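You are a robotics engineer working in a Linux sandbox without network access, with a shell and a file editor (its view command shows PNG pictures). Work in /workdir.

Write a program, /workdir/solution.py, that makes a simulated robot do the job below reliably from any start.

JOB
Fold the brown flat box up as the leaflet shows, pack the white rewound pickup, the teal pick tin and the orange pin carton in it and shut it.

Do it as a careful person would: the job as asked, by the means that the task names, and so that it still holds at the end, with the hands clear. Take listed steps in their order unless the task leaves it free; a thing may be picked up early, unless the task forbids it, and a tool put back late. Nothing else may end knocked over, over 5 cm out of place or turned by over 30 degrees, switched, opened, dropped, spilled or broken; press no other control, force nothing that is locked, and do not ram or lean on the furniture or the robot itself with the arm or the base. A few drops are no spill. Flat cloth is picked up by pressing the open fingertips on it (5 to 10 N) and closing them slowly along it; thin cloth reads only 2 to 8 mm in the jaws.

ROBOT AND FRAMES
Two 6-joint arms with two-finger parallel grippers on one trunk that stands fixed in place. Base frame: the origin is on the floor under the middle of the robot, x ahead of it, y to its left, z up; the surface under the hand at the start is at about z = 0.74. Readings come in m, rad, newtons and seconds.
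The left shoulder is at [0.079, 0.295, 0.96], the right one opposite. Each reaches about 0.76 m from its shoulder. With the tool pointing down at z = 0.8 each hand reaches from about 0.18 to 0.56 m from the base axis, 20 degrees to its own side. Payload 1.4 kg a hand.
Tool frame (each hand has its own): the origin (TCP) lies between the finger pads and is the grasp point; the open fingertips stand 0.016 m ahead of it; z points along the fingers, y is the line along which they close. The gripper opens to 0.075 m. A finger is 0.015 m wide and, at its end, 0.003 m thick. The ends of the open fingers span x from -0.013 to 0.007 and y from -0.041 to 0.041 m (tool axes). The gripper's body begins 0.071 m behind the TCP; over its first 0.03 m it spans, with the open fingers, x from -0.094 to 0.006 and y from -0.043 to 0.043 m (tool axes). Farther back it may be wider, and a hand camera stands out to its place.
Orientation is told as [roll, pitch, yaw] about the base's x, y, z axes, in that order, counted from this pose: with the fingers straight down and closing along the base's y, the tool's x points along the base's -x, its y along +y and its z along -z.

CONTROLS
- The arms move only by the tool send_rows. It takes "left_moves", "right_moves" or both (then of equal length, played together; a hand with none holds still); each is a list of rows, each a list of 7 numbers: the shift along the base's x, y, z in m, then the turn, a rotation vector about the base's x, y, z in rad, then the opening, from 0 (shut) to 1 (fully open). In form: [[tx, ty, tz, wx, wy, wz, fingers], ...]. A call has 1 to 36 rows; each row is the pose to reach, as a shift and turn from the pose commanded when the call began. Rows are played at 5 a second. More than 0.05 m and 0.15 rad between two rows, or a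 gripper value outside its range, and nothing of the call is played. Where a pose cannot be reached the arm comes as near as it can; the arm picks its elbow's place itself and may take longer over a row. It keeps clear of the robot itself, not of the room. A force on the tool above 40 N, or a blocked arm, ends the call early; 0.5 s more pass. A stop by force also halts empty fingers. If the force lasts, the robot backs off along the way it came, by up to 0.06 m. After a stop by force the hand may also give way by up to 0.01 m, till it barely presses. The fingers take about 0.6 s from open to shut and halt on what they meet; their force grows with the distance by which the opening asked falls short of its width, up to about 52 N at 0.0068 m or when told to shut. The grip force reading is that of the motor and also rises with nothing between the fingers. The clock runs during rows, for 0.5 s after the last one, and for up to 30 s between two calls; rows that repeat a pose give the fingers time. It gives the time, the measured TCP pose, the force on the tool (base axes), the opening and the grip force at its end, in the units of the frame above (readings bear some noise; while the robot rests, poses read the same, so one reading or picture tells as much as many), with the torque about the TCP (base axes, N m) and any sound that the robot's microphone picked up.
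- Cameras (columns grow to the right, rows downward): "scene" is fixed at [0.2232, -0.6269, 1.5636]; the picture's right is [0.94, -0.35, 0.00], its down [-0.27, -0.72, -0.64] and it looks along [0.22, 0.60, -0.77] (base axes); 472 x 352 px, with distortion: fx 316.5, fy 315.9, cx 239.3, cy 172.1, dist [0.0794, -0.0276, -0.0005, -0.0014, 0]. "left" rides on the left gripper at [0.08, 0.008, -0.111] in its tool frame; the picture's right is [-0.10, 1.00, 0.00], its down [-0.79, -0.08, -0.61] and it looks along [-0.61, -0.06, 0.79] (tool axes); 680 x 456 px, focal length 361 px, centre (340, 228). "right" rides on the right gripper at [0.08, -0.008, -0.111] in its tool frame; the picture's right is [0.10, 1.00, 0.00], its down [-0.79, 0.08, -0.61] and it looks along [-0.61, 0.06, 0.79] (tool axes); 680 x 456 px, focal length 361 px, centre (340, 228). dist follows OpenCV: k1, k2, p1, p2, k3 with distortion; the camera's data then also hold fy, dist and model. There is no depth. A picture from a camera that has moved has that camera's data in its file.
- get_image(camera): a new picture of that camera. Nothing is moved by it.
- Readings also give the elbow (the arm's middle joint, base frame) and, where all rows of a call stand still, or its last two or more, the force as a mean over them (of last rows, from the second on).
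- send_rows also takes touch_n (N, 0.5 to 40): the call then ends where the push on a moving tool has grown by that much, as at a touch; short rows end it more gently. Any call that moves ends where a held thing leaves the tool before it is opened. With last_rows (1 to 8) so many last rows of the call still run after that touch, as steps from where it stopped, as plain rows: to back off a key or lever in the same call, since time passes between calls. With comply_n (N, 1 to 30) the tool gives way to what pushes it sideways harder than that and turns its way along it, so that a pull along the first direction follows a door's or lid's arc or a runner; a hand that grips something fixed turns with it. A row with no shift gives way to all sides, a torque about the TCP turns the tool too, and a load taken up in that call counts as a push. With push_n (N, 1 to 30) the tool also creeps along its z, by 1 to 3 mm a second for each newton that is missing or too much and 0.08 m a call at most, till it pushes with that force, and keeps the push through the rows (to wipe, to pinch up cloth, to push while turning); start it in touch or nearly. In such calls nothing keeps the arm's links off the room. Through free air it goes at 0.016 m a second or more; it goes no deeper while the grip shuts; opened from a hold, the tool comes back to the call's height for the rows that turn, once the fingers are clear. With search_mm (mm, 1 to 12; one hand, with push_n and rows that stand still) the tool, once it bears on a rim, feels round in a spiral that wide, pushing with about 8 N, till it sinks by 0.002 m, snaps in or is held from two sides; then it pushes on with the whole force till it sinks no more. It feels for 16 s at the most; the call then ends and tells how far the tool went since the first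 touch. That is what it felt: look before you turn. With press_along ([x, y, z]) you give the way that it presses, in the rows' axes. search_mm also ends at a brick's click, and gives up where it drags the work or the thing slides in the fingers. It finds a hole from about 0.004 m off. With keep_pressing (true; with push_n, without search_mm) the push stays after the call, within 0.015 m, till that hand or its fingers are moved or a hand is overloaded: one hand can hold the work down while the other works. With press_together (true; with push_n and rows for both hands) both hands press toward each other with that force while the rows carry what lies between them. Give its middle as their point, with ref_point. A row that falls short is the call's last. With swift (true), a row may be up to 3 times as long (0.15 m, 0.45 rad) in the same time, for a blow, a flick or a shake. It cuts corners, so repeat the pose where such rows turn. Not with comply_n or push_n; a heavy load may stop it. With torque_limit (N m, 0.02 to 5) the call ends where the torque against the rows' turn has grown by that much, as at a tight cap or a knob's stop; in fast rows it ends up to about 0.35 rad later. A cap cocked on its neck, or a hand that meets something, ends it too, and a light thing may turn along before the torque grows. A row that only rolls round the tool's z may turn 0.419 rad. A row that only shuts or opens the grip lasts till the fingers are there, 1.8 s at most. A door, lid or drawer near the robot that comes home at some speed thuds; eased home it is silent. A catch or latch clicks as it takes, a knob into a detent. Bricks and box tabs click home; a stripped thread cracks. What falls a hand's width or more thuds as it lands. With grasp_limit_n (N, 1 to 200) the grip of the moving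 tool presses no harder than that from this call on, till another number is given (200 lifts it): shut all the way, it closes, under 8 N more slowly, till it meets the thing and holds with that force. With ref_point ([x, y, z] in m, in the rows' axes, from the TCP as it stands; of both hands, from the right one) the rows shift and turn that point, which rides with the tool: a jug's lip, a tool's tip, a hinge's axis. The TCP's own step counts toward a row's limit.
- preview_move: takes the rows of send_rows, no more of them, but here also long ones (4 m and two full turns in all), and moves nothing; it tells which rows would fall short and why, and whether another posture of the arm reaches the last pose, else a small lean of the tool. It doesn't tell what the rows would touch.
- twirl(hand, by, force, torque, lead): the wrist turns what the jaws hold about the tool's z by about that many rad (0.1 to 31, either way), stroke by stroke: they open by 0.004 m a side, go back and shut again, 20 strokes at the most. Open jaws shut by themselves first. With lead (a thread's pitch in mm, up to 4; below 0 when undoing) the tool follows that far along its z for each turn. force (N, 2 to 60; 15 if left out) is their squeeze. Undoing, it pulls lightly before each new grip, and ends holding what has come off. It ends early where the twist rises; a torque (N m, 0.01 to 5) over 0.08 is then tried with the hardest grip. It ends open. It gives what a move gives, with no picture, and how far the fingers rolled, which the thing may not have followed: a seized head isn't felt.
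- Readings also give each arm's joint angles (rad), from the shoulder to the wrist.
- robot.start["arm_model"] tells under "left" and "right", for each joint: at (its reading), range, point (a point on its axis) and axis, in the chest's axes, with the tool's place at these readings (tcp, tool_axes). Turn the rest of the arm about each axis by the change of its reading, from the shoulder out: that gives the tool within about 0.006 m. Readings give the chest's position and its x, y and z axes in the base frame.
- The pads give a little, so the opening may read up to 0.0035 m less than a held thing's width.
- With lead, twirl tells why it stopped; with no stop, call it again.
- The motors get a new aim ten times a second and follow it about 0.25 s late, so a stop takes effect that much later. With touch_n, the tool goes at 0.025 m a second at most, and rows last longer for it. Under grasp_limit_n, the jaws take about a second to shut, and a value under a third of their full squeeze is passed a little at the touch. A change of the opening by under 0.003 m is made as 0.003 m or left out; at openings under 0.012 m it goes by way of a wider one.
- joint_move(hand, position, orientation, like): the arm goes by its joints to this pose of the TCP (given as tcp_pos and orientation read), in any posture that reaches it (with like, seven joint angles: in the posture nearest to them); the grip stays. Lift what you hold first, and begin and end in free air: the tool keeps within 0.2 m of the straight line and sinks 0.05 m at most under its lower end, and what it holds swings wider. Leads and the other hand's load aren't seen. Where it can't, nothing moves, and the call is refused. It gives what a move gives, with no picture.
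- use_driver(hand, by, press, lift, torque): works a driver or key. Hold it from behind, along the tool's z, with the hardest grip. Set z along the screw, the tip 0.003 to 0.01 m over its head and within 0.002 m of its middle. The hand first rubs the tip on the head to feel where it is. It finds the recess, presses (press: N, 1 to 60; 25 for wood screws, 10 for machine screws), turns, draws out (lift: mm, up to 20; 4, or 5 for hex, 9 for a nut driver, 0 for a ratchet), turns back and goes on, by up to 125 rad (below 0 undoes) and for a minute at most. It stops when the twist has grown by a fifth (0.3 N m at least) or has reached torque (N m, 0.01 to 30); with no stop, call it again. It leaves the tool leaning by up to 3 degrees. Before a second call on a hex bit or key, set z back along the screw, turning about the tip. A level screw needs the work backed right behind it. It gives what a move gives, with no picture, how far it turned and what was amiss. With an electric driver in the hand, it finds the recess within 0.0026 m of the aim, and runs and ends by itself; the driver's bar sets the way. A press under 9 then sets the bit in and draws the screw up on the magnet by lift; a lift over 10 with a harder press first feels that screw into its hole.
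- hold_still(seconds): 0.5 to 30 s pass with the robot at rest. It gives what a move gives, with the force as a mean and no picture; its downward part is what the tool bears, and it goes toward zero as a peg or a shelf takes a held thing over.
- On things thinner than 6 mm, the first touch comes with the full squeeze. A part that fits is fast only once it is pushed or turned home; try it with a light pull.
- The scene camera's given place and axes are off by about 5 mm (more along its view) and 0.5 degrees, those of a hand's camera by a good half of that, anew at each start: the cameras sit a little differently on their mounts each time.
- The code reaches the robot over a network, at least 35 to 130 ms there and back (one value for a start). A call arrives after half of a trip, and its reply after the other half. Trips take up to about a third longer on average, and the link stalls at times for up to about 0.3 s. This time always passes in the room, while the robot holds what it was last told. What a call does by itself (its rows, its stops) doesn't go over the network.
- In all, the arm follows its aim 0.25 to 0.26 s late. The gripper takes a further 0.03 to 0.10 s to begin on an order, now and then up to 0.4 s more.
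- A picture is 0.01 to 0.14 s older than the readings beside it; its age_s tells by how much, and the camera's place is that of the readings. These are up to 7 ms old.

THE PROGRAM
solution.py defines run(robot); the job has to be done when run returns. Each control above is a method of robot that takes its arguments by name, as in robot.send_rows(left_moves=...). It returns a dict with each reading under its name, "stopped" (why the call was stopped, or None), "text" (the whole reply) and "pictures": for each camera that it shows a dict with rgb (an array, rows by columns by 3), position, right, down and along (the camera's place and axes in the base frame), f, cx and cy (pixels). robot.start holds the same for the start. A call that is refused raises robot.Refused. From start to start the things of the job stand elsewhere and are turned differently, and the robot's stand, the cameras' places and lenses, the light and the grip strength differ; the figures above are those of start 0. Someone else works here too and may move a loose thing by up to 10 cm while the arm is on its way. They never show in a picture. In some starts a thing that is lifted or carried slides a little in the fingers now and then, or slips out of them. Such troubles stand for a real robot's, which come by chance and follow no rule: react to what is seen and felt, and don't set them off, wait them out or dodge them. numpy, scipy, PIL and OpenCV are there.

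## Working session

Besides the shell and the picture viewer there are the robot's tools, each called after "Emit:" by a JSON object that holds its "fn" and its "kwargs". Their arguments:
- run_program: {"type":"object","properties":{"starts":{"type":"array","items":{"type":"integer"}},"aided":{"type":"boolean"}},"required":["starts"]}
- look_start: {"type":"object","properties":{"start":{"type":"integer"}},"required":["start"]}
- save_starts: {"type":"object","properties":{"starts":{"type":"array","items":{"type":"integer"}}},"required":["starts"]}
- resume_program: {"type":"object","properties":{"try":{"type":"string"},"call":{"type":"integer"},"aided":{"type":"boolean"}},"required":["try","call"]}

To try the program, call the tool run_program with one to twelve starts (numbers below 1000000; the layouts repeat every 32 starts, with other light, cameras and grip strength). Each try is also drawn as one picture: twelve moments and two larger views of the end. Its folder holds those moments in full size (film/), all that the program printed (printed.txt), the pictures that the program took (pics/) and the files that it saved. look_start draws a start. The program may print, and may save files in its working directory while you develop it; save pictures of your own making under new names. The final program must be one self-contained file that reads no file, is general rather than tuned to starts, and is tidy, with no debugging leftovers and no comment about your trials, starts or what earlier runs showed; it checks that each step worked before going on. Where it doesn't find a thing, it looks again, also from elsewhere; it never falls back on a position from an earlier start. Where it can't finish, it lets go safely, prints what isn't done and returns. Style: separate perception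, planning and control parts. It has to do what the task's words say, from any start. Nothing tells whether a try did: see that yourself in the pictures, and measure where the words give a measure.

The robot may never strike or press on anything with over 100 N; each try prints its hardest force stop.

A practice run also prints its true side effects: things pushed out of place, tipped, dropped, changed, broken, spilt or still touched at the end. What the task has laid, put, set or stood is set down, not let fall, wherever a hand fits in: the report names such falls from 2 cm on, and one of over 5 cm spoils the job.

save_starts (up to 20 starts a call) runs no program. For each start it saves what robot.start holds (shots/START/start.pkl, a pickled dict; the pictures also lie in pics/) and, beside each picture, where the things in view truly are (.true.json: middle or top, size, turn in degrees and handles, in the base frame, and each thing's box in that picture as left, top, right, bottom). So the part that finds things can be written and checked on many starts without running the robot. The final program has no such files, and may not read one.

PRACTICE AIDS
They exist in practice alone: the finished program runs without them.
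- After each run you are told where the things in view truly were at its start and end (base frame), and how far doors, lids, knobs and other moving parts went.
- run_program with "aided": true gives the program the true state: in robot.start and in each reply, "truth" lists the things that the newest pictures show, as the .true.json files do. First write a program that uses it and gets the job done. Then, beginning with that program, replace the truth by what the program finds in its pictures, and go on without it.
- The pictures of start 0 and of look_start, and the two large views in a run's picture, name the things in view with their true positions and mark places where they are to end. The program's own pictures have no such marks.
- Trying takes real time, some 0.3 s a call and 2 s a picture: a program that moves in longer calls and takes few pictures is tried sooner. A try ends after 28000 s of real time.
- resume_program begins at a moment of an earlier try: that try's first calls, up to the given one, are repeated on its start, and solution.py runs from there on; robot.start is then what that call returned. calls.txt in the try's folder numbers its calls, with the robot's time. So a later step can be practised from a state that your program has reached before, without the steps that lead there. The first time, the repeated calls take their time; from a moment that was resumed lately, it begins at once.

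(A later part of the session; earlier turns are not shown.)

```bash
cd /workdir; cat dev/fake.py; cat dev/h.py; cd dev; (timeout 500 python3 fake.py 14 4 20 > ../tmp/f1.txt 2>&1 &) ; (timeout 500 python3 fake.py 24 8 1 > ../tmp/f2.txt 2>&1 &) ; sleep 1
```

```text
"""offline robot that tracks its aims perfectly; checks reach and clearances"""
from synth import *
import p4_run
class FakeRig(Rig):
    def __init__(s,start):
        s.arms={h:Arm(start,h) for h in HANDS}; s.heard=[]; s.t=0; s.worst={}; s.reply={'stopped':None}; s.job=None
        for a in s.arms.values(): a.aim=a.tool
    def wait(s,seconds=.5): s.t+=seconds
    def look(s,c): return None
    def settle(s,*h): pass
    def send(s,orders,grip):
        n=len(next(iter(orders.values()))); s.t+=n*.2+.7; j=s.job
        if grip==22: s.heard=['click click']
        if j: lay=j.layout; bp=box_points(j.angles,4); tree=cKDTree(apply(j.box,bp))
        for i in range(n):
            for h,o in orders.items():
                a=s.arms[h]; told,way=o[i]
                if np.linalg.norm(told[:3,3]-a.told[:3,3])>.05: s.worst['ROW']=-1
                if np.linalg.norm(turn_vector(told[:3,:3]@a.told[:3,:3].T))>.15: s.worst['TURN']=-1
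                a.joints=a.order_for(way,a.joints)[1]; a.told=told; a.aim=way.pose; a.grip=way.width/OPENING; a.effort=way.effort; a.width=max(way.width,.001) if grip!=18 else s.job.w
                s.low(h[0]+'sl',a.chain.slack(way.pose,way.width)*1000+8)
                if j:
                    P=hand_points(a.width); s.low(h[0]+'room',lay.room(way.pose[None],P)[0]*1000+6)
                    s.low(h[0]+'body',tree.query(apply(way.pose,P[P[:,2]<-.045]),distance_upper_bound=.03)[0].min()*1000)
            P={h:apply(a.aim,hand_points(a.grip*OPENING)) for h,a in s.arms.items()}
            s.low('hands',cKDTree(P['left']).query(P['right'],distance_upper_bound=.03)[0].min()*1000)
        return None,n-1
    def low(s,k,v): s.worst[k]=min(s.worst.get(k,99),v)
def fakejob(k):
    st=pickle.load(open(f'/workdir/shots/{k}/start.pkl','rb')); lay,B=synth(k)
    class J(p4_run.Job):
        def __init__(s): s.rig=FakeRig(st); s.chains=lay.chains; s.box=B; s.angles={}; s.lines=[]; s.table=lay.table; s.items={n:tpose(L[k][f]) for n,f in FULL.items()}; s.packed={}; s.latched=s.lid_creased=False; s.tried=defaultdict(list); s.stages=[]; s.suspects=set()
        def survey(s): s.rig.move(**{h:[parked(h)] for h in HANDS}); s.rig.worst={}; s.rig.t=40; s.rig.job=s
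        def inspect(s,hand,step,doubts=None): s.rig.fly({hand:box_view(s.chains[hand],hand,s.box,p4_run.VIEWS[step])}); s.note('view '+step,hand)
        def plan_packing(s,name,hands): r=super().plan_packing(name,hands); s.w=r[2]; return r
        def meet_edge(s,h,p,hold): s.touch_mat(h,p,hold); s.rig.move(**{h:[p.sliding(0,0,p.press,9),p.sliding(0,0,p.press,3)]})
        def withdraw(s): raise GiveUp('setback '+s.out.getvalue().splitlines()[-1])
        def spot(s,*a): return True
        def ck(s,n): s.note(n); s.lines.append('\n   '+n) if s.lines and s.lines[-1][0]!='\n' else 0
        def carry(s,goal,hand): s.lines.append(f'>{hand[0]}{fmt(goal)}'); super().carry(goal,hand)
        def note(s,tag,*h):
            bad={k:round(v) for k,v in s.rig.worst.items() if v<8}; s.rig.worst={}
            if tag in('picked','over','lifted','turned','down') or tag[:5]=='drawn': bad={k:v for k,v in bad.items() if k[1:] not in('room','body')}
            if bad: s.lines.append(f'{tag}/{h[0][0] if h else ""}{bad}'.replace("'",''))
    return J()
if __name__=='__main__':
    import io,contextlib
    p4_run.sight=lambda *a:[]
    for k in map(int,sys.argv[1:]):
        j=fakejob(k)
        j.out=io.StringIO()
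        with contextlib.redirect_stdout(j.out):
            try:
                j.begin()
                while j.stages: j.next_stage()
            except GiveUp as e: j.lines.append(f'GIVEUP {e} at {j.stages[0]}')
        print(k,round(j.rig.t),' '.join(l for l in j.lines if l[0]!='\n'),flush=True)
"""experiment harness"""
from p2_ctl import *
import pickle,os,time,sys
from collections import Counter
np.set_printoptions(precision=1,suppress=True,linewidth=220)
SIGN={'left':1,'right':-1}
class Log:
    def __init__(s,robot): s.r=robot; s.start=robot.start; s.Refused=robot.Refused; s.log=[('start',{},robot.start)]; s.n=0; s.truth={}; s.eat(robot.start)
    def eat(s,o):
        s.fresh={t['name'].replace('brown flat box','').strip():t for t in o.get('truth') or []}; s.truth.update(s.fresh)
    def __getattr__(s,n):
        def f(**k):
            o=getattr(s.r,n)(**k); s.log.append((n,k,o)); s.n+=1; s.eat(o); return o
        return f
    def save(s): pickle.dump(s.log,open('log.pkl','wb'))
SHORT={'left side':'LS','right side':'RS','left front ear':'lfe','right front ear':'rfe','left back ear':'lbe','right back ear':'rbe','front wall':'FW','wall top':'top','inner wall':'IW','back wall':'BW','lid':'lid','lid flap':'flap','left lid wing':'lw','right lid wing':'rw'}
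HIDE=set(); RECS=[]
def ck(rig,name,**extra):
    pickle.dump(dict(n=rig.robot.n,arms=rig.arms,extra=extra),open(f'ck_{name}.pkl','wb')); open('cks.txt','a').write(f'{name} {rig.robot.n}\n')
def restore(robot,run,name):
    d=pickle.load(open(f'/workdir/runs/{run}/ck_{name}.pkl','rb')); rig=Rig.__new__(Rig); rig.robot=robot; rig.arms=d['arms']; rig.heard=[]; rig.reply=robot.start; robot.n=d['n']
    for a in rig.arms.values():
        if not hasattr(a.chain,'drift'): aim=a.aim; a.adopt(a.offsets,a.mount); a.aim=aim
        if not hasattr(a,'effort'): a.effort=np.zeros(3); a.aim=a.true_tool(a.chain.solve(a.told,a.joints)[0])
    return rig,d['extra']
def rep(rig,B,tag='',hands=HANDS):
    f=rig.robot.fresh; s=f'[{rig.robot.n}] {tag}: '+' '.join(f"{v}={f[k]['now']:.0f}" for k,v in SHORT.items() if k in f and abs(f[k]['now'])>.5 and v not in HIDE)
    if '' in f: b=f['']; s+=f" box{(np.array(b['centre'])*1000).round().astype(int).tolist()} {b['yaw']:.0f} t{b['tilt']}"
    for h in hands:
        a=rig.arms[h]; s+=f" |{h[0]} tip{(apply(inverse(B)@a.tool,TIP)*1000).round(1).tolist()} P{(a.push@B[:3,:3]).round(1).tolist()} w{a.width*1000:.0f}"
    if rig.reply['stopped']: s+=' STOP '+rig.reply['stopped']
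    if rig.heard: s+=' '+str(rig.heard); rig.heard=[]
    print(s)
def park(h): return hand_pose((.27,SIGN[h]*.33,.96),-SIGN[h]*.3)
def views(h,c):
    s=SIGN[h]
    return [hand_pose((c[0]-.03,c[1]+s*.10,.89),-s*.9,(0,s*.15)),hand_pose((c[0]-.07,c[1]+s*.03,.92),0),hand_pose((c[0]-.06,c[1]+s*.03,.87),-s*.3,(-.35,0)),hand_pose((c[0]-.04,c[1]-s*.04,.87),s*.7,(0,s*.3))]
def hp(B,tip,yaw=0,lean=(0,0),finger=0):
    """box frame, mm & degrees; yaw 0 = slanted edge toward lid"""
    return B@hand_pose(np.array(tip)*MM,(yaw+90)*DEG,np.array(lean)*DEG,finger*MM)
def W(B,tip,yaw=0,lean=(0,0),f=(0,0,0),w=0,finger=0):
    return Way(hp(B,tip,yaw,lean,finger),None if w is None else w*MM,B[:3,:3]@np.array(f,float))
def main(go):
    def run(robot):
        robot=Log(robot); out=sys.stdout; sys.stdout=open('log.txt','w',buffering=1)
        try: go(robot)
        except (GiveUp,Setback,Blocked) as e: print('GIVEUP',e)
        finally:
            robot.save(); sys.stdout=out; print(open('log.txt').read().splitlines()[-1][:150])
    return run
NAMES={'left side':'left side','right side':'right side','left front ear':'left front ear','right front ear':'right front ear','left back ear':'left back ear','right back ear':'right back ear','front':'front wall','top':'wall top','inner':'inner wall','back':'back wall','lid':'lid','flap':'lid flap','left wing':'left lid wing','right wing':'right lid wing'}
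def true_angles(robot): return {k:robot.truth[v]['now']*DEG for k,v in NAMES.items() if v in robot.truth}
def refit(rig,h,B,angles,loose,spread=(.02,.02,.04,.005,.005,.002)):
    s=rig.look(h); f=BoxFit(s,B,{k:v*DEG for k,v in angles.items()},np.array(spread),{k:v*DEG for k,v in loose.items()},spans=(20,14,9,6,4,3))
    t=rig.robot.truth['']; Bn=on_table(*f.box[:2,3],yaw_of(f.box))
    print(f'  fit n{f.count} s{f.share:.2f}',(f.box[:3,3]*1000).round(1),round(yaw_of(f.box)/DEG,1),'true',t['centre'],t['yaw'],{k:round(f.angles[k]/DEG) for k in loose})
    return Bn,f
def devjob(robot,run=None,name=None):
    import p4_run
    class J(p4_run.Job):
        def note(s,tag,*hands): rep(s.rig,s.box,f"{s.rig.reply.get('time',0):.0f}s {tag}",hands)
        def ck(s,name): ck(s.rig,name,B=s.box,state={k:v for k,v in s.__dict__.items() if k!='rig'})
        def record(s,step,loose,doubts,fit):
            r=s.rig.robot; tr={k:round(v/DEG) for k,v in true_angles(r).items()}; t=r.truth.get('')
            RECS.append(dict(i=len(r.log)-1,step=step,box=s.box,angles=dict(s.angles),loose=loose,doubts=doubts,truth=tr,tbox=t and truebox(r),hand=fit.shot.hand,arm=pickle.dumps(s.rig.arms[fit.shot.hand])))
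            pickle.dump(RECS,open('recs.pkl','wb'))
            off=(apply(inverse(s.box),fit.box[:3,3])/MM).round(1).tolist()
            print(f'  [{r.n}] fit {step} {fit.shot.hand[0]} n{fit.count} s{fit.share:.2f} d{off} {wrap(yaw_of(fit.box)-yaw_of(s.box))/DEG:.1f}',
                  ' '.join(f"{SHORT[NAMES[k]]}{'?' if k in doubts else ''}={fit.angles[k]/DEG:.0f}/{tr.get(k)}" for k in dict.fromkeys([*doubts,*loose]) if k in doubts or abs(fit.angles[k]/DEG-tr.get(k,0))>5))
    j=J(robot)
    if run:
        j.rig,e=restore(robot,run,name); j.__dict__.update(e.get('state',{})); j.box=e['B']
    return j

def truebox(robot):
    t=robot.truth['']; return on_table(t['centre'][0],t['centre'][1],t['yaw']*DEG)

FRONT_DONE={'left side':90,'right side':90,'left front ear':90,'right front ear':90,'left back ear':84,'right back ear':84,'front':89.5,'top':81,'inner':98}

def logged_shots(run,ckname='cal'):
    log=pickle.load(open(f'/workdir/runs/{run}/log.pkl','rb')); d=pickle.load(open(f'/workdir/runs/{run}/ck_{ckname}.pkl','rb'))
    rig=Rig.__new__(Rig); rig.arms=d['arms']; rig.heard=[]; out=[]
    for n,k,o in log[1:]:
        if n=='get_image':
            if k['camera']!='scene': out.append(rig.shot_of(k['camera'],o['pictures'][k['camera']]))
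        elif 'left_tcp_pos' in o: rig.take(o)
    return rig,out,d['extra']['B']
```

```bash
cd /workdir; sed -n 1,400p dev/p3_job.py
```

```text
from p2_ctl import *  # DEV
# ============================================================================
# Planning: hand paths in the box's frame, in mm, degrees and newtons
# ============================================================================

SIDE_OF = {"left": -1, "right": 1}
OTHER = {"left": "right", "right": "left"}
SHUT_FINGERS = finger_edges()
UPRIGHT = 91.0


def cos_sin(degrees):
    return np.cos(degrees * DEG), np.sin(degrees * DEG)


def parked(hand):
    side = SIDE_OF[hand]
    return Way(hand_pose((0.29, -side * 0.32, 0.94), side * 0.3), 0.0)


def within_reach(chain, view, resort):
    """The pose nearest to a view, on the way to a comfortable one, that the arm reaches."""
    poses = [blend(view, resort, share) for share in np.arange(0, 1.01, 0.05)]
    return poses[int(np.argmax(chain.slack(np.array(poses), OPENING) > 0.012))]


def survey_views(chain, hand, centre):
    """Views of the blank and of the table round it, in postures that differ in every joint."""
    out = -SIDE_OF[hand]
    x, y = np.clip(centre[0], 0.35, 0.47), centre[1]
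    views = [hand_pose((x - 0.07, y + out * 0.03, 0.92)),
             hand_pose((x - 0.06, y + out * 0.03, 0.87), -out * 0.3, (-0.35, 0)),
             hand_pose((x - 0.04, y - out * 0.04, 0.87), out * 0.7, (0, out * 0.3)),
             hand_pose((x - 0.03, y + out * 0.10, 0.89), -out * 0.9, (0, out * 0.15)),
             hand_pose((x + 0.03, y + out * 0.08, 0.89), -out * 1.5),
             hand_pose((x - 0.10, y + out * 0.19, 0.92), -out * 0.1, (0.3, 0))]
    return [Way(within_reach(chain, view, hand_pose((0.33, out * 0.2, 0.9))), OPENING) for view in views]


def box_view(chain, hand, box, spot, width=0.0):
    """A view across the box from the hand's own side, with the fingertips at a spot (mm)."""
    out = -SIDE_OF[hand]
    tip = apply(box, np.array(spot) * MM * (-out * np.sign(-box[1, 0]), 1, 1))
    view = hand_pose(tip, wrap(yaw_of(box) + np.pi / 2, np.pi) - out * np.pi / 2)
    return Way(within_reach(chain, view, hand_pose((0.34, out * 0.15, tip[2]), -out * 1.0)), width)


def search_points(last):
    """Where to look for an item, beginning round the place where it was last seen."""
    ring = last + np.array([(0, 0, 0), (-0.09, 0, 0), (0, 0.1, 0), (0, -0.1, 0)])
    grid = [np.array([x, y, TABLE_Z]) for x, y in product((0.25, 0.42), (-0.3, -0.12, 0.12, 0.3))]
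    return [*ring, *sorted(grid, key=lambda point: np.linalg.norm(point - last))]


def table_view(chain, hand, point):
    """A view of the table round a point."""
    outward = unit((point - chain.points[0]) * (1, 1, 0))
    view = hand_pose((*(point - 0.015 * outward)[:2], TABLE_Z + 0.18), np.arctan2(outward[1], outward[0]))
    resort = hand_pose((*(chain.points[0] + 0.33 * outward)[:2], TABLE_Z + 0.18), yaw_of(view) + np.pi, -0.2 * outward[:2])
    return Way(within_reach(chain, view, resort), OPENING)


class Site:
    """The box's place, with an extra lean of the hand and a shift toward the lid that ease the reach."""

    def __init__(self, box, ease=(0.0, 0.0, 0.0)):
        self.box, self.ease = box, np.array(ease, float)

    def way(self, tip, heading=0.0, lean=(0.0, 0.0), effort=(0.0, 0.0, 0.0), width=0.0, finger=0.0, tilt=0.0):
        """A waypoint for a fingertip. At heading 0 the fingers' slanted edges face the lid.

        After its lean, the hand's top is tilted toward the box's front.
        """
        tip = (tip + self.ease[2] * Y) * MM
        hand = about(tip, tilt * DEG * X) @ hand_pose(tip, (heading + 90) * DEG, (self.ease[:2] + lean) * DEG, finger * MM)
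        return Way(self.box @ hand, width * MM, self.box[:3, :3] @ np.array(effort, float))

    def lifted(self, height):
        return Site(pose(height * MM * Z) @ self.box, self.ease)

    def tip_of(self, arm, finger=0.0):
        return apply(inverse(self.box) @ arm.tool, TIP + finger * MM * Y) / MM

    def against(self, name, angles, spot, heading=0.0, lean=(0.0, 0.0), push=0.0, gap=0.0):
        """The shut fingers on a panel's outer face, with their tips over a spot of the flat blank."""
        frame = panel_frames({key: angle * DEG for key, angle in angles.items()})[name]
        tip, inward = apply(frame, np.array([*spot, 0.0]) * MM) / MM, frame[:3, 2]
        fingers = apply(self.way(tip, heading, lean).pose, SHUT_FINGERS)
        shift = min(outer_gap(name, self.box @ frame, fingers) / MM, 0.0) - gap
        return self.way(tip + shift * inward, heading, lean, push * inward)


def raised(way, height):
    return Way(pose(height * MM * Z) @ way.pose, way.width, way.effort)


def steps(first, last, size):
    return np.linspace(first, last, int(round(abs(last - first) / size)) + 1)


class Hold:
    """The other hand's shut fingers, which press the box on the mat and lean away from the working hand."""

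    SPOTS = {  # step: spot, force, heading, lean outward and forward
        "side": ((50, 0, 2), 17, 0, (20, 0)),
        "front ear": ((55, 140, 2), 12, 0, (20, -10)),
        "back ear": ((55, -10, 2), 12, 0, (20, 0)),
        "catch": ((30, 2, 2), 17, 30, (28, 0)),
        "roll": ((40, 16, 2), 16, 32, (25, 0)),
        "lip": ((50, 150, 2), 17, 0, (20, -22)),
        "corner": ((86, -49, 47), 14, -56, (37, -10)),
    }

    def __init__(self, site, hand, step):
        (x, y, self.level), self.force, heading, lean = self.SPOTS[step]
        side = SIDE_OF[hand]
        self.site, self.hand, self.spot = site, hand, np.array([side * x, y])
        self.heading, self.lean = side * heading, (side * lean[0], lean[1])

    def over(self, height, shift=(0.0, 0.0)):
        return self.site.way((*(self.spot + shift), height), self.heading, self.lean)

    def down(self, counter=(0.0, 0.0)):
        return self.site.way((*self.spot, self.level), self.heading, self.lean, (*counter, -self.force))

    def set_down(self):
        """They touch before they press, since the told pose of a pressing hand lies aside of its true one."""
        return [self.over(100), self.over(self.level + 10), self.over(self.level - 2), self.down()]

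    def lift_off(self, *outward):
        side = SIDE_OF[self.hand]
        return [self.over(self.level)] + [self.over(self.level + 1.2 * shift, (side * shift, 0)) for shift in outward]

    def bears(self, arm):
        return self.site.tip_of(arm)[2] > self.level - 14


class Flap:
    """A panel that lies flat, to be lifted by one hand's shut fingers.

    A side is folded up and over. A wing is only bent up to a lip, since the flat lid offers no other hold.
    """

    KINDS = {  # panel, hinge, depth, the crease's moment, the press on the edge, the usual lean
        "side": ("side", (96.5, 0), 43.4, 180, 15, 0),
        "lip": ("wing", (92, 166), 35.5, 210, 17, -22),
    }
    BESIDE, CATCH, HOOKED, PEAK = 15.0, 38.0, 78.0, 160.0

    def __init__(self, site, hand, kind):
        self.name, hinge, self.depth, self.moment, self.press, lean = self.KINDS[kind]
        self.site, self.lean = site, np.array([0, lean])
        self.hinge, self.inward = np.array([SIDE_OF[hand] * hinge[0], hinge[1], 1.5]), -SIDE_OF[hand] * X
        self.edge = 0.27 * self.press - self.depth  # Where the pressing fingertips read, since the arm gives unseen.

    def way(self, ahead, up, lean=0.0, effort=(0.0, 0.0)):
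        return self.site.way(self.hinge + ahead * self.inward + up * Z, 0.0, self.lean - lean * self.inward[:2],
                             effort[0] * self.inward + effort[1] * Z)

    def tip(self, arm):
        return self.site.tip_of(arm)

    def place_of(self, arm):
        offset = self.tip(arm) - self.hinge
        return offset @ self.inward, offset[2]

    def gap(self, arm):
        """How far the fingertips are short of where they would be if they pressed on the flat panel's edge."""
        return self.edge - self.place_of(arm)[0]

    def sliding(self, gap, up, press=0.0, down=0.0):
        """The upright fingers beside the flat panel's edge."""
        return self.way(self.edge - gap, up - 1.5, 0, (press, -down))

    def caught(self, start, angle):
        """The free edge sticks to the fingertips by friction and goes with them along its arc."""
        c, s = cos_sin(angle)
        lift, press = self.moment / self.depth * min(1.0, angle / 20), self.press - 1
        return self.way(start[0] + self.depth * (1 - c), start[1] + self.depth * s, 0,
                        (press * c + lift * s, lift * c - press * s))

    def turned(self, start, arm):
        """The angle by which the fingertips have gone round the hinge."""
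        ahead, up = np.subtract(self.place_of(arm), start)
        return np.arctan2(up, self.depth - ahead) / DEG

    def on_edge(self, angle, share, lean=28.0):
        """The free edge rests on the leaning fingers' face, pressed toward the hinge so that it doesn't slip."""
        (c, s), (lean_c, lean_s) = cos_sin(angle), cos_sin(lean)
        above_tip = np.interp(angle, [55, 78], [9, 13])
        half, lift = 2.5 + 0.16 * above_tip, share * self.moment / self.depth
        press = share * np.interp(angle, [20, 65], [6, 0])
        return self.way(-self.depth * c - 1.5 * s + above_tip * lean_s - half * lean_c,
                        self.depth * s - 1.5 * c - above_tip * lean_c - half * lean_s,
                        lean, (lift * s + press * c, lift * c - press * s))

    def on_face(self, angle, push=0.0):
        """The fingertips push on the outer face."""
        c, s = cos_sin(angle)
        lean, radius = np.interp(angle, [80, 110], [28, 10]), self.depth - np.interp(angle, [110, 150], [15, 10])
        stand_off = 1.5 + 2.5 * abs(cos_sin(angle + lean - 90)[0])
        return self.way(-radius * c - stand_off * s, radius * s - stand_off * c, lean, (push * s, push * c))

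    @staticmethod
    def strain(angle, rest):
        """The share of its moment with which a crease resists: all of it from about twice its angle of rest on."""
        return np.clip((angle - rest) / (0.9 * rest), 0, 1)

    def hook(self, rest):
        """Gets under the edge of a panel that rests at an angle."""
        return [self.sliding(self.BESIDE, 0.6 * self.depth), self.way(-self.depth - 10, 4, 28), self.on_edge(17, 0),
                *[self.on_edge(angle, 0.85 * self.strain(angle, rest)) for angle in steps(21, 39, 6)]]

    def hooked_at(self, arm):
        """The angle of a panel whose edge rests on the leaning fingers."""
        ahead, up = self.place_of(arm)
        return np.arctan2(up + 9.8, 0.7 - ahead) / DEG

    def over(self, rest):
        """Takes a panel that is nearly upright on to its peak."""
        def push(angle):
            return 0.65 * self.strain(angle, rest) * self.moment / (self.depth - 8)

        return ([self.on_face(angle, push(angle)) for angle in steps(82, 130, 12)]
                + [self.on_face(angle, np.interp(angle, [130, self.PEAK], [push(130), 14])) for angle in steps(135, self.PEAK, 6)])

    def back_over(self):
        return [self.on_face(angle) for angle in steps(self.PEAK - 10, 70, 20)] + [self.way(-25, 75, 20)]

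    def unhook(self):
        return [self.on_edge(55, 0), self.on_edge(35, 0), self.way(-self.depth - 10, 15, 28), self.way(-self.depth - 10, 75, 20)]


def ear_way(site, hand, end, angle, push=0.0):
    """The shut fingers low on a standing ear, leaning away from it so that they don't tilt the side."""
    side = SIDE_OF[hand]
    if end == "back":
        heading, lean = 0.0, (side * np.interp(angle, [60, 120], [24, -4]), 0.0)
    else:
        c, s = cos_sin(np.clip(angle, 0, 50))
        heading, lean = -side * np.clip(angle, 0, 50), (side * 20 * c, -20 * s)
    return site.against(f"{hand} {end} ear", {f"{hand} side": 88, f"{hand} {end} ear": angle},
                        (side * 108, 91 if end == "back" else -92), heading, lean, push)


def ear_grip(site, hand, angle, width=0.0):
    """The jaws on a front ear's faces, which the wrist can follow from about half of its way on.

    The site's lean toward the lid becomes one along the ear. Near the slot in the floor, the side is
    tilted outward a little, which keeps the ear's end out of it.
    """
    side, (c, s), along = SIDE_OF[hand], cos_sin(angle), 2 * max(site.ease[1], 0)
    folds = {f"{hand} side": np.interp(angle, [78, 88, 110, 130], [89, 85, 85, 88]), f"{hand} front ear": angle}
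    return Site(site.box).way(folded(f"{hand} front ear", (side * 118, -83, 1.5), **folds), side * (180 - angle),
                              (side * along * s, along * c), width=width)


class Front:
    """The front wall with its top and the inner wall, which are raised together and then rolled in."""

    HINGE, MOMENT, RADIUS, JAWS, BESIDE = -56.6, 330.0, 75.0, 72.0, 11.0
    press = 7.0

    def __init__(self, site, hand):
        self.site, self.side = site, SIDE_OF[hand]
        self.inward = -self.side * X

    def by_edge(self, angle, gap, up, effort):
        """The pad of the outer finger faces the inner wall's side edge, so much above it.

        The hand is nearly upright for the first bite; after that it is canted so that the other finger stays off the card.
        """
        (c, s), cant = cos_sin(angle), np.interp(angle, [2, 12], [6, 17]) - min(up, 0)
        tip = (self.side * (91.7 + gap - 0.33 * effort[0]), self.HINGE - 6 - self.RADIUS * c + up * s, self.RADIUS * s + up * c)
        return self.site.way(tip, -self.side * (3 + cant * s), (self.side * cant * c, 0),
                             np.array(effort) * (-self.side, 1, 1), self.JAWS, -self.side * self.JAWS / 2)

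    def tip(self, arm):
        return self.site.tip_of(arm, -self.side * self.JAWS / 2)

    def gap(self, arm):
        """How far that pad is short of where it would be if it pressed on the edge."""
        return self.side * self.tip(arm)[0] - 87.0

    def sliding(self, gap, up, press=0.0, down=0.0):
        return raised(self.by_edge(0, gap, 0, (press, 0, -down)), up)

    def caught(self, angle, up, press=press, away=0.0):
        """The edge sticks to the pad and goes with it along its arc."""
        c, s = cos_sin(angle)
        lift = 0.8 * self.MOMENT / self.RADIUS * min(1.0, angle / 14) * (press > 0)
        return self.by_edge(angle, away, up, (press, lift * s, lift * c))

    def behind(self, y, z, effort=(0.0, 0.0), width=0.0):
        """The jaws across the wall, with the tip of the finger that is nearer to the lid at a point."""
        return self.site.way((self.side * 36, y, z), self.side * 90, (self.side * 20, 0), (0, *effort), width,
                             -self.side * width / 2)

    def pushed_up(self, angle, push=0.0):
        c, s = cos_sin(angle)
        return self.behind(self.HINGE - 91 * c - 1.5 * s - 4.7, 91 * s - 1.5 * c - 12, (push * s, push * c))

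    def rolled(self, roll, push, slack=None):
        """A fingertip on the inner wall's face. With slack, the other finger is that far from the front wall."""
        top = min(max(roll / 2, roll - 12), 90)
        frame = panel_frames({"front": 91 * DEG, "top": top * DEG, "inner": (roll - top) * DEG})["inner"]
        _, y, z = apply(frame, np.array([0, -139.5, 0]) * MM) / MM
        y -= 2.5 * np.clip((100 - roll) / 20, 0, 1)
        effort = push * frame[1:3, 2] * (np.clip((90 - roll) / 30, 0, 1), 1)
        return self.behind(y, z, effort, 0.0 if slack is None else max(0.0, y + 58.1 + slack))

    def astride(self, z, width, down_force=0.0):
        return self.behind(-53.2 + width / 2, z, (0, -down_force), width)

    def on_top(self, z, down_force=0.0):
        """The shut fingertips aslant across the finished wall's top."""
        return self.site.way((self.side * 30, -52, z), self.side * 50, (self.side * 8, 0), (0, 0, -down_force))


def clamp_way(site, hand, height, width, down_force=0.0):
    """The jaws across the finished front wall, near the hand's own end of it."""
    side = SIDE_OF[hand]
    return site.way((side * 62, -53.2, height), side * 90, (side * 28, 0), (0, 0, -down_force), width)


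def carrying_way(site, hand, height, width):
    """The jaws across the standing side that is at the hand's own end of the box."""
    return site.way((SIDE_OF[hand] * 96.5, 8, height), width=width)


def lifting_way(site, hand, height, width=0.0, cant=0.0):
    """The same for a box that lies the wrong way round, canted by as much as the crease gives under its weight."""
    return site.way((-SIDE_OF[hand] * 96.5, 8, height), 180, (-SIDE_OF[hand] * cant, 0), width=width)


def facing(box):
    """The box's pose, turned half round if its lid points toward the robot. Floor and sides are alike in both."""
    return box if box[0, 1] > 0 else box @ pose(rotation=turn(np.pi * Z))


def ready_way(box, hand):
    """Beside the box and well above it, from where the hand can go to any step."""
    return Site(facing(box)).way((SIDE_OF[hand] * 190, -20, 125), 0, (SIDE_OF[hand] * 15, -8))


def folded(name, point, **angles):
    """Where a point of the flat blank goes when the given folds are made."""
    return apply(panel_frames({key: angle * DEG for key, angle in angles.items()})[name], np.array(point) * MM) / MM


def backed_off(way, distance):
    return Way(way.pose @ pose(-distance * MM * Z), way.width, way.effort)


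class Lid:
    """The back wall with the lid and its flap."""

    FLAP_PEAK, WING_PEAK, LIP_HOLD = 126.0, 163.0, 58.0

    def __init__(self, site, hand):
        self.site, self.side, self.wing = site, SIDE_OF[hand], hand + " wing"

    def on_wing(self, back, wing, spot=(29, 173)):
        """Where a spot of the wing is, given by its distance from the crease and its place along it."""
        return folded(self.wing, (self.side * (92 + spot[0]), spot[1], 1.5), back=back, **{self.wing: wing})

    def across_wing(self, tip, back, wing, aslant, width, effort, outer=False):
        """The jaws across a wing. At aslant 0 the fingers point down along its crease, at 90 toward it."""
        c, s = cos_sin(wing)
        return self.site.way(tip, self.side * (90 - wing), (self.side * aslant * c, -aslant * s), effort, width,
                             -self.side * width / 2 * outer, back - 90)

    def by_lip(self, back, wing, width, lift=0.0, out=0.0):
        """The jaws on a wing that stands off the lid. It pivots in them while it is carried round the back wall's foot."""
        c, s = cos_sin(back)
        return backed_off(self.across_wing(self.on_wing(back, wing, (19, 165)), back, max(wing, self.LIP_HOLD),
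                                           110 - 0.6 * back, width, (0, -lift * s, lift * c)), out)

    def behind_wing(self, back, width, push=0.0, gap=0.0):
        """The outer finger behind a flat wing in the air, with the hand held as for the upright lid."""
        tip = self.on_wing(back, 0) + (1.5 + gap + 12 * cos_sin(back)[0]) * Y
        return self.across_wing(tip, 90, 0, 37, width, (0, -push, 0), outer=True)

    def twisting(self, back, wing, width=0.0, out=0.0):
        """The jaws on the wing's faces, near its free edge, so that a finger still fits between it and the lid."""
        share, aslant = np.clip((back - 60) / 30, 0, 1), 37 + np.interp(wing, [60, 100], [0.55, 0.25]) * (90 - back)
        return backed_off(self.across_wing(self.on_wing(back, wing), back, wing, aslant, width,
                                           (0, -2.5 * share, -3 * share)), out)

    def by_flap(self, back, lid, flap, width, out=0.0):
        """The jaws on the flap's faces, coming in aslant from the hand's side."""
        tip = folded("flap", (self.side * 42, 211, 1.5), back=back, lid=lid, flap=flap)
        return backed_off(self.site.way(tip, self.side * 90, (self.side * 40, 0), width=width,
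                                        tilt=back + lid + flap - 90), out)

    def rear_finger(self, tip, tilt, width, effort=(0.0, 0.0, 0.0)):
        return self.site.way((self.side * 12, *tip[1:]), self.side * 90, (self.side * 22, 0), effort, width,
                             -self.side * width / 2, tilt)

    def pushed_over(self, back, lid, flap, push=0.0, gap=0.0):
```

```bash
cd /workdir; sed -n 400,740p dev/p3_job.py
```

```text
    def pushed_over(self, back, lid, flap, push=0.0, gap=0.0):
        """The rear finger behind the lid, with the flap between the open jaws."""
        slope = back + lid
        tilt = np.interp(slope, [45, 80, 115, 148], [22, 10, 10, -8])
        ridge, end = (folded(name, (0, y, 0), back=back, lid=lid, flap=flap) for name, y in (("lid", 202.6), ("flap", 238.2)))
        behind = np.array([0, *cos_sin(tilt)])
        tip = ridge - np.interp(slope, [100, 145], [16, 42]) * np.array([0, *cos_sin(max(slope, 90 + tilt))])
        tip += (max((end - tip) @ behind, 0.0) + gap) * behind
        c, s = cos_sin(slope)
        bite = np.interp(slope, [50, 80], [2.0, 0.0]) * (gap == 0)
        return self.rear_finger(tip, tilt, 75, np.array([0, -push * s, push * c]) - bite * behind)

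    def pushed_back(self, back, lid, flap, push=0.0, gap=0.0):
        """The shut fingers in front of the lid: on the flap's end while that overhangs, then at its foot."""
        foot, end = (folded(name, (0, y, 3), back=back, lid=lid, flap=flap) for name, y in (("lid", 190), ("flap", 238.2)))
        ahead, (c, s) = -np.array([0, *cos_sin(18)]), cos_sin(back + lid)
        _, y, z = foot + (max((end - foot) @ ahead, 0.0) + gap) * ahead
        return self.site.way((self.side * 30, y, z), self.side * 90, (self.side * 22, 0), (0, push * s, -push * c), tilt=32)

    def touched(self, arm):
        """The lid's angle and the spot on it, judged by the rear fingertip that rests there."""
        _, y, z = self.site.tip_of(arm, -self.side * arm.width / MM / 2) - folded("lid", (0, 99.8, 1.5), back=UPRIGHT)
        radius = np.hypot(y, z)
        return np.arctan2(z, y) / DEG + 1.5 / radius / DEG - UPRIGHT, 99.8 + radius

    def pressed(self, spot, lid, tilt, width, effort=(0.0, 0.0)):
        """The rear fingertip on a spot of the lid."""
        return self.rear_finger(folded("lid", (0, spot, 0), back=UPRIGHT, lid=lid), tilt, width, (0, *effort))

    def tucking(self, spot, lid, flap, inward, lever=28.0):
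        """The rear fingertip holds the lid down while the front one pushes the flap in, so far from its crease."""
        _, behind, above = (folded("flap", (0, 202.6 + lever, 0), back=UPRIGHT, lid=lid, flap=flap)
                            - folded("lid", (0, spot, 0), back=UPRIGHT, lid=lid))
        return self.pressed(spot, lid, -np.arctan2(above, -behind) / DEG, min(np.hypot(behind, above), OPENING / MM),
                            (inward, -1.5))

    def lag(self, arm):
        """The way from the fingertips to their aim."""
        return (apply(arm.aim, TIP) - apply(arm.tool, TIP)) @ self.site.box[:3, :3] / MM


def key_ways(step, site, hand):
    """The waypoints that bound what the working hand does in a step."""
    if step.endswith(" edge"):
        flap = Flap(site, hand, step.split()[0])
        return [flap.sliding(flap.BESIDE, -2, 0, 9), flap.sliding(0, 0, flap.press, 9), flap.caught((flap.edge, -1.5), 45)]
    if step in Flap.KINDS:
        flap = Flap(site, hand, step)
        ways = [flap.sliding(flap.BESIDE, 25), flap.way(-flap.depth - 10, 4, 28), flap.on_edge(flap.HOOKED, 1)]
        return ways + [flap.on_face(130), flap.on_face(flap.PEAK, 14)] * (step == "side")
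    if step == "front ear":
        return ([ear_way(site, hand, "front", angle) for angle in (-54, -20, 20, 72)] + [ear_grip(site, hand, 50, 68)]
                + [ear_grip(Site(site.box), hand, angle, 14) for angle in (78, 150)])
    if step == "back ear":
        return [ear_way(site, hand, "back", angle) for angle in (-50, 0, 60, 100, 143)]
    front, lid = Front(site, hand), Lid(site, hand)
    if step == "catch":
        return [front.sliding(front.BESIDE, -2, 0, 9), front.sliding(front.BESIDE, 60), front.sliding(0, 0, front.press, 3),
                front.caught(14, 0), front.caught(45, 0), front.caught(86, 0)]
    if step == "roll":
        return [front.pushed_up(33), front.pushed_up(60), front.rolled(50, 0), front.astride(20, 0, 20),
                front.on_top(46, 22)]
    if step == "back":
        return [lid.by_lip(0, 42, 32), lid.by_lip(50, 58, 0), lid.by_lip(102, 58, 0)]
    if step == "wing":
        return [lid.behind_wing(46, 60, gap=14), backed_off(lid.behind_wing(46, 60, gap=14), 50), lid.twisting(42, 50, 40, 50),
                lid.twisting(90, 0), lid.twisting(90, 80), lid.twisting(90, Lid.WING_PEAK), lid.twisting(62, 100)]
    if step == "flap":
        return [lid.by_flap(44, 0, 66, 72, 70), lid.by_flap(44, 0, 46, 72), lid.by_flap(34, 0, Lid.FLAP_PEAK, 0)]
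    if step == "shut":
        return [lid.pushed_over(41, 0, 68, gap=14), lid.pushed_over(90, 12, 68), lid.pushed_over(90, 56, 68),
                lid.tucking(162, 56, 118, 0, 34), lid.tucking(162, 76, 118, 0), lid.pressed(165, 90, -7, 62)]
    return [carrying_way(site, hand, 22, 40)]


def holding_ways(step, site, hand):
    if step in ("back", "flap"):
        return [clamp_way(site, hand, 16, 30)]
    return [Hold(site, hand, "corner" if step in ("wing", "shut") else step).down()]


class Role:
    """What one hand has to reach in a step, and the extra leans with which the step still works."""

    HOLDING = [(out, lean) for out in (0, 5) for lean in (0, -8, 8, -16, 14, -24)]
    EASES = {  # step: leans outward and toward the lid, perhaps with a shift, and how much they bother
        "side": ([(0, lean) for lean in (0, -8, 8, -16, 16, -24, 24, -32)], 0.5),
        "side edge": ([(0, lean) for lean in (0, -8, -16, -24, -32)], 0.4),
        "lip": ([(0, lean) for lean in (0, -7, 8, -13, 16)], 0.5),
        "lip edge": ([(0, lean) for lean in (0, -7, 8, -13, 16)], 0.5),
        "front ear": ([(0, 0), (0, -7), (0, 7), (7, 0), (0, -13), (7, -7), (0, 12), (0, 17)], 1.0),
        "back ear": ([(0, 0), (0, -7), (7, 0), (0, -13), (7, -7), (7, -14)], 2.0),
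        "catch": ([(0, lean) for lean in (0, 7, -8, -15)], 1.5),
        "roll": ([(0, 0), (7, 0), (-7, 0)], 1.5),
        "carry": ([(0, lean) for lean in (0, -8, 8, -16, 16, -24, 24, -32)], 0.15),
        "hold": (HOLDING, 0.25),
        "side hold": (HOLDING + [(-10, lean, shift) for lean in (0, 14, 22) for shift in (25, 45)], 0.25),
    }

    def __init__(self, step, hand, holding=False):
        kind = step if not holding or step in ("back", "wing", "flap", "shut") else "side hold" if step == "side" else "hold"
        eases, bother = self.EASES.get(kind, ([(0, 0)], 0))
        self.hand, self.eases = hand, np.array([(*ease, 0)[:3] for ease in eases]) * (SIDE_OF[hand], 1, 1)
        self.bother = bother * dot(self.eases, self.eases) / 100
        ways = [(holding_ways if holding else key_ways)(step, Site(np.eye(4), ease), hand) for ease in self.eases]
        self.poses = np.array([[way.pose for way in some] + [way.strained() for way in some if way.effort.any()]
                               for some in ways])
        self.widths = np.array([way.width for way in ways[0]] + [way.width for way in ways[0] if way.effort.any()])
        points = np.concatenate([apply(way.pose, hand_points(way.width)) for way in ways[0]])
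        outside = (np.abs(points[:, 0]) > 0.09) | (np.abs(points[:, 1] - 0.04) > 0.14)
        self.points = np.r_[[[0, 0, 0.1]], lowest_of(points[outside & (points[:, 2] < 0.13)], 12 * MM)]

    def costs(self, chains, boxes):
        """For each pose of the box and each lean, how awkward the role is."""
        slack = chains[self.hand].slack(boxes[:, None, None] @ self.poses, self.widths).min(-1)
        return self.bother + shortfall(slack, 12 * MM)

    def site(self, chains, *boxes):
        return Site(boxes[0], self.eases[self.costs(chains, np.array(boxes)).max(0).argmin()])


def shortfall(margin, wanted):
    return (np.maximum(wanted - margin, 0) / (4 * MM)) ** 2


def lowest_of(points, cell):
    points = points[points[:, 2].argsort()]
    return points[np.unique(np.round(points[:, :2] / cell), axis=0, return_index=True)[1]]


@lru_cache(None)
def roles_of(step, hand):
    """The working hand's role in a step and the other hand's; for a flat panel also that of catching its edge."""
    roles = [Role(step, hand)] + ([] if step == "carry" else [Role(step, OTHER[hand], True)])
    return roles + ([Role(step + " edge", hand)] if step in Flap.KINDS else [])


def box_points(angles, spacing):
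    """Points all over the box's panels, in its frame."""
    frames, points = panel_frames({name: angle * DEG for name, angle in angles.items()}), []
    for name, panel in PANELS.items():
        low, high = panel.outline.min(0) / MM, panel.outline.max(0) / MM
        grid = block((*low, 1.5), (*high, 1.5), spacing)
        middle = panel.outline.mean(0)
        points.append(apply(frames[name], grid[within(middle + 1.001 * (panel.outline - middle), grid)]))
    return np.concatenate(points)


class Layout:
    """What lies round the box, and where the box should lie so that the arms can do the steps to come."""

    ITEM_HEIGHT = 18 * MM
    CARRY_COST = 6.0
    BEAM = 0.17
    LIFT, CANT = 34.0, 10.0

    def __init__(self, chains, table, items, berth=0.0):
        self.chains, self.table = chains, table
        self.to_fixed = (distance_transform_edt(~table.taken) - distance_transform_edt(table.taken)) * table.CELL
        self.to_items = np.min([np.ones(table.taken.shape)] + [ITEMS[name].distance(apply(inverse(place), table.ground)) - berth
                                                              for name, place in items.items()], 0)

    def under(self, frames, points):
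        """For each frame, the table's cells under its points, and how far these are above an item's top."""
        placed = frames[:, :3, :3] @ points.T + frames[:, :3, 3:]
        return tuple(np.moveaxis(self.table.cells(placed.swapaxes(1, 2)), -1, 0)), placed[:, 2] - TABLE_Z - self.ITEM_HEIGHT

    def room(self, frames, points):
        """For each frame, how far its points stay from the items and from all else, which slopes up from its foot."""
        cells, over = self.under(frames, points)
        return np.minimum(self.to_fixed[cells] + np.maximum(over, 0) / 2, np.maximum(self.to_items[cells], over)).min(1)

    def step_costs(self, boxes, steps, hand):
        return sum(role.costs(self.chains, boxes).min(1) + shortfall(self.room(boxes, role.points), 8 * MM)
                   for step in steps for role in roles_of(step, hand))

    def first_hand(self, box):
        """The hand that can best fold a side where the blank lies, and then move the blank by it."""
        if box[0, 1] > 0:
            return min(HANDS, key=lambda hand: self.step_costs(box[None], ("side", "carry"), hand)[0])
        return min(HANDS, key=lambda hand: self.step_costs(facing(box)[None], ("side",), hand)[0] + self.best_turn(box, hand)[0])

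    def lying_costs(self, boxes, outline):
        """The box has to lie clear of other things, with its whole floor on the table and no item under its lid."""
        corners = boxes[:, 0] @ np.array([(96.5, -56.6, 0, 1000), (-96.5, -56.6, 0, 1000)]).T * MM
        room = np.minimum(self.room(boxes, outline), self.to_items[self.under(boxes, outline)[0]].min(1))
        return shortfall(corners.min(1) - self.table.edge, 2 * MM) + shortfall(room, 13 * MM)

    def stage_costs(self, boxes, stages):
        """Each stage is some steps and the hands of which one is to do them. Later ones count less."""
        costs = [np.min([self.step_costs(boxes, steps, hand) for hand in hands], 0) for steps, hands in stages]
        return costs[0] + 0.5 * sum(np.minimum(cost, 2 * self.CARRY_COST) for cost in costs[1:])

    def carry_costs(self, box, boxes, hand):
        grip = roles_of("carry", hand)[0]
        way = np.linalg.norm(boxes[:, :2, 3] - box[:2, 3], axis=1) + 0.15 * np.linalg.norm(boxes[:, 0, :2] - box[0, :2], axis=1)
        return np.maximum(grip.costs(self.chains, boxes), grip.costs(self.chains, box[None])).min(1) + way / 0.04

    def best_place(self, box, angles, stages, carriers):
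        """The pose to take the box to and the hand that does it, or None if it lies well enough."""
        outline = lowest_of(box_points(angles, 10), 16 * MM)
        staying = (self.lying_costs(box[None], outline) + self.stage_costs(box[None], stages))[0]
        if staying < self.CARRY_COST:
            return None
        best = np.array([0.38, box[1, 3], -90 * DEG])
        for spacing, counts in (((0.02, 0.02, 10 * DEG), (6, 7, 5)), ((0.007, 0.007, 3 * DEG), (2, 2, 2))):
            grid = np.meshgrid(*[np.arange(-count, count + 1) for count in counts])
            places = best + np.stack(grid, -1).reshape(-1, 3) * spacing
            boxes = np.array([on_table(*place) for place in places])
            costs = self.lying_costs(boxes, outline)
            chosen = costs < max(25, np.sort(costs)[20])
            places, boxes = places[chosen], boxes[chosen]
            carrying = np.array([self.carry_costs(box, boxes, hand) for hand in carriers])
            costs = costs[chosen] + self.stage_costs(boxes, stages) + carrying.min(0) + self.CARRY_COST
            best = places[costs.argmin()]
        return (on_table(*best), carriers[carrying[:, costs.argmin()].argmin()]) if costs.min() < staying else None

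    def best_turn(self, box, hand):
        """How a hand swings a blank that lies the wrong way round over the items, ten degrees at a time.

        Gives how awkward that is, and the sites on the way.
        """
        outline = lowest_of(box_points({OTHER[hand] + " side": 90}, 10), 16 * MM)
        middle, lift = np.array([0, 45 * MM, 0]), pose(self.LIFT * MM * Z)
        start = apply(box, middle)[:2]
        spots = start + np.array(list(product(np.arange(-0.14, 0.17, 0.014), np.arange(-0.14, 0.15, 0.02))))
        strides = (np.linalg.norm(spots[:, None] - spots, axis=-1) / 0.035) ** 2
        eases = np.array(list(product([0], range(-24, 25, 8), (-25, 0, 25))))
        grips = np.array([lifting_way(Site(np.eye(4), ease), hand, 22, 0, self.CANT).pose for ease in eases])
        totals = (shortfall(self.chains[hand].slack(box @ grips, 40 * MM), 12 * MM) + 0.002 * eases[:, 1] ** 2
                  + (np.linalg.norm(spots - start, axis=1)[:, None] / 0.02) ** 2)
        trail, ends = [], []
        for turned in range(0, 200, 10):
            boxes = np.array([on_table(*spot, yaw_of(box) + SIDE_OF[hand] * turned * DEG) for spot in spots]) @ pose(-middle)
            to_robot = (boxes[:, 0, :3] @ outline.T).min(1) + boxes[:, 0, 3] - self.BEAM
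            coming = totals[None] + strides[..., None]
            trail.append((boxes, coming.argmin(1)))
            totals = (coming.min(1) + 0.4 * shortfall(self.chains[hand].slack(lift @ boxes[:, None] @ grips), 10 * MM)
                      + shortfall(np.minimum(self.room(lift @ boxes, outline), to_robot), 12 * MM)[:, None])
            if boxes[0, 0, 1] > 0.5:
                lying = self.lying_costs(boxes, outline) + roles_of("carry", OTHER[hand])[0].costs(self.chains, boxes).min(1)
                costs = totals + 2 * lying[:, None] - 4 * boxes[0, 0, 1]
                ends.append((costs.min(), len(trail), *np.unravel_index(costs.argmin(), costs.shape)))
        cost, count, spot, ease = min(ends)
        sites = []
        for boxes, came_from in trail[count - 1::-1]:
            sites.insert(0, Site(boxes[spot], eases[ease]))
            spot = came_from[spot, ease]
        return cost, [Site(box, eases[ease])] + sites


def out_of_the_way(name, place):
    """Whether an item, at a place in the box's frame, leaves room for the lid's wings and flap."""
    x, y, _ = apply(place, ITEMS[name].coloured).T / MM
    return np.abs(x).max() < 84 and -38 < y.min() and y.max() < 54


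class Packing:
    """How a hand takes an item from where it lies to a place in the box."""

    PLACES = {"pickup": (-59, 6), "tin": (47, 4), "carton": (-13, 5)}
    TIP_HEIGHT = 4 * MM
    PUT_PLAY = 8 * MM

    def __init__(self, layout, box, angles, name, place, packed):
        self.layout, self.box, self.name, self.item, self.place = layout, box, name, ITEMS[name], place
        walls = box_points(angles, 3)
        others = [apply(box @ place, ITEMS[other].surface()) for other, place in packed.items()]
        self.obstacles = cKDTree(np.concatenate([apply(box, walls[walls[:, 2] > 2 * CARD])] + others))
        self.inside = over_floor(box, place[:3, 3])
        self.pick_play = 14 * MM if self.inside else 26 * MM
        self.slot = self.free_slot()

    def free_slot(self):
        """The item's own place, or as near to it as the other items allow."""
        x, y = self.PLACES[self.name]
        shifts = np.arange(-120, 121, 4)
        slots = np.array([pose(np.array([x + shift, y, 3]) * MM, turn(90 * DEG * Z)) for shift in shifts])
        gaps = self.obstacles.query([apply(self.box @ slot, self.item.surface()) for slot in slots])[0].min(1)
        fits = [out_of_the_way(self.name, slot) for slot in slots]
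        return self.box @ slots[np.where(fits, shortfall(gaps, 14 * MM) + np.abs(shifts) / 20, np.inf).argmin()]

    def grasps(self):
        """The ways to hold the item: how awkward each is, the opening, and the tool's poses that are alike."""
        round_item = self.item.length == self.item.width
        for across, width in [(0, self.item.width)] + [(90, self.item.length)] * (self.name == "carton"):
            for lean, cant in product((0, 10, 18, 26, 35, -10), (0, -7, 7)):
                tool = hand_pose(self.TIP_HEIGHT * Z, 0.0, (-lean * DEG, cant * DEG))
                turns = np.arange(across, 360, 20 if round_item else 180) * DEG
                yield ((lean / 20) ** 2 + (cant / 4) ** 2 + across / 90, width * MM,
                       np.array([pose(rotation=turn(angle * Z)) @ tool for angle in turns]))

    def clearance(self, tools, points):
        placed = (tools[:, :3, :3] @ points.T + tools[:, :3, 3:]).swapaxes(1, 2)
        gaps = self.obstacles.query(placed, distance_upper_bound=20 * MM)[0].min(1) - CARD / 2
        return np.minimum(gaps, self.layout.room(tools, points))

    def pose_costs(self, hand, tools, width, least, heights=(0, 22, 45, 70)):
        """How awkward it is to come down to each pose of the tool. It has to keep some least distance from all."""
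        chain = self.layout.chains[hand]
        costs = shortfall(np.minimum(chain.slack(tools, width), chain.slack(pose(60 * MM * Z) @ tools, width)), 12 * MM)
        reached = costs < 10
        points = hand_points(width)
        gaps = np.min([self.clearance(pose(height * MM * Z) @ tools[reached], points) for height in heights], 0)
        costs[reached] += np.where(gaps < least, np.inf, 3 * shortfall(gaps, 8 * MM))
        rest = ready_way(self.box, hand).pose[:3, 0]
        return np.where(reached, costs + 0.5 * (1 - tools[:, :3, 0] @ rest), np.inf)

    def routes(self, hand, pick, put):
        """Ways from pick to put, the lowest first."""
        if self.inside:
            yield from ([pose(height * MM * Z) @ tool for tool in (pick, put)] for height in (12, 28))
            return
        beside = apply(self.box, np.array([SIDE_OF[hand] * 175, -10, 0]) * MM)
        for (low, high), turned in product(((28, 58), (60, 60), (125, 125)), (0.5, 0.0, 1.0)):
            via = blend(pick, put, turned)
            via[:3, 3] += beside + (self.TIP_HEIGHT + high * MM) * Z - apply(via, TIP)
            yield [pose(low * MM * Z) @ pick, via, pose((high * MM - CARD) * Z) @ put]

    def is_clear(self, hand, route, put, width):
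        points = np.r_[hand_points(width), apply(inverse(put) @ self.slot, self.item.surface())]
        tools = np.array([blend(a, b, share) for a, b in zip(route, route[1:]) for share in np.linspace(0, 1, 10)])
        return self.layout.chains[hand].slack(tools, width).min() > 0 and self.clearance(tools, points).min() > 6 * MM

    def plan(self, hands):
        """The hand, the item's width in it, the tool's poses at both ends and the route between them; or None."""
        options = []
        for hand, (bother, width, tools) in product(hands, self.grasps()):
            picks, puts = self.place @ tools, self.slot @ tools
            pick_costs = self.pose_costs(hand, picks, min(width + self.pick_play, OPENING), (1 if self.inside else 4) * MM)
            if np.isfinite(pick_costs).any():
                put_costs = self.pose_costs(hand, puts, width + self.PUT_PLAY, 1 * MM)
                options += [(bother + pick_costs[i] + put_costs[k], hand, width, picks[i], puts[k])
                            for i in pick_costs.argsort()[:2] for k in put_costs.argsort()[:2]]
        for cost, hand, width, pick, put in sorted(options, key=lambda option: option[0])[:25]:
            for route in self.routes(hand, pick, put) if cost < 40 else ():
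                if self.is_clear(hand, route, put, width):
                    self.cost = cost  # DEV
                    return hand, width, pick, put, route
        return None
```

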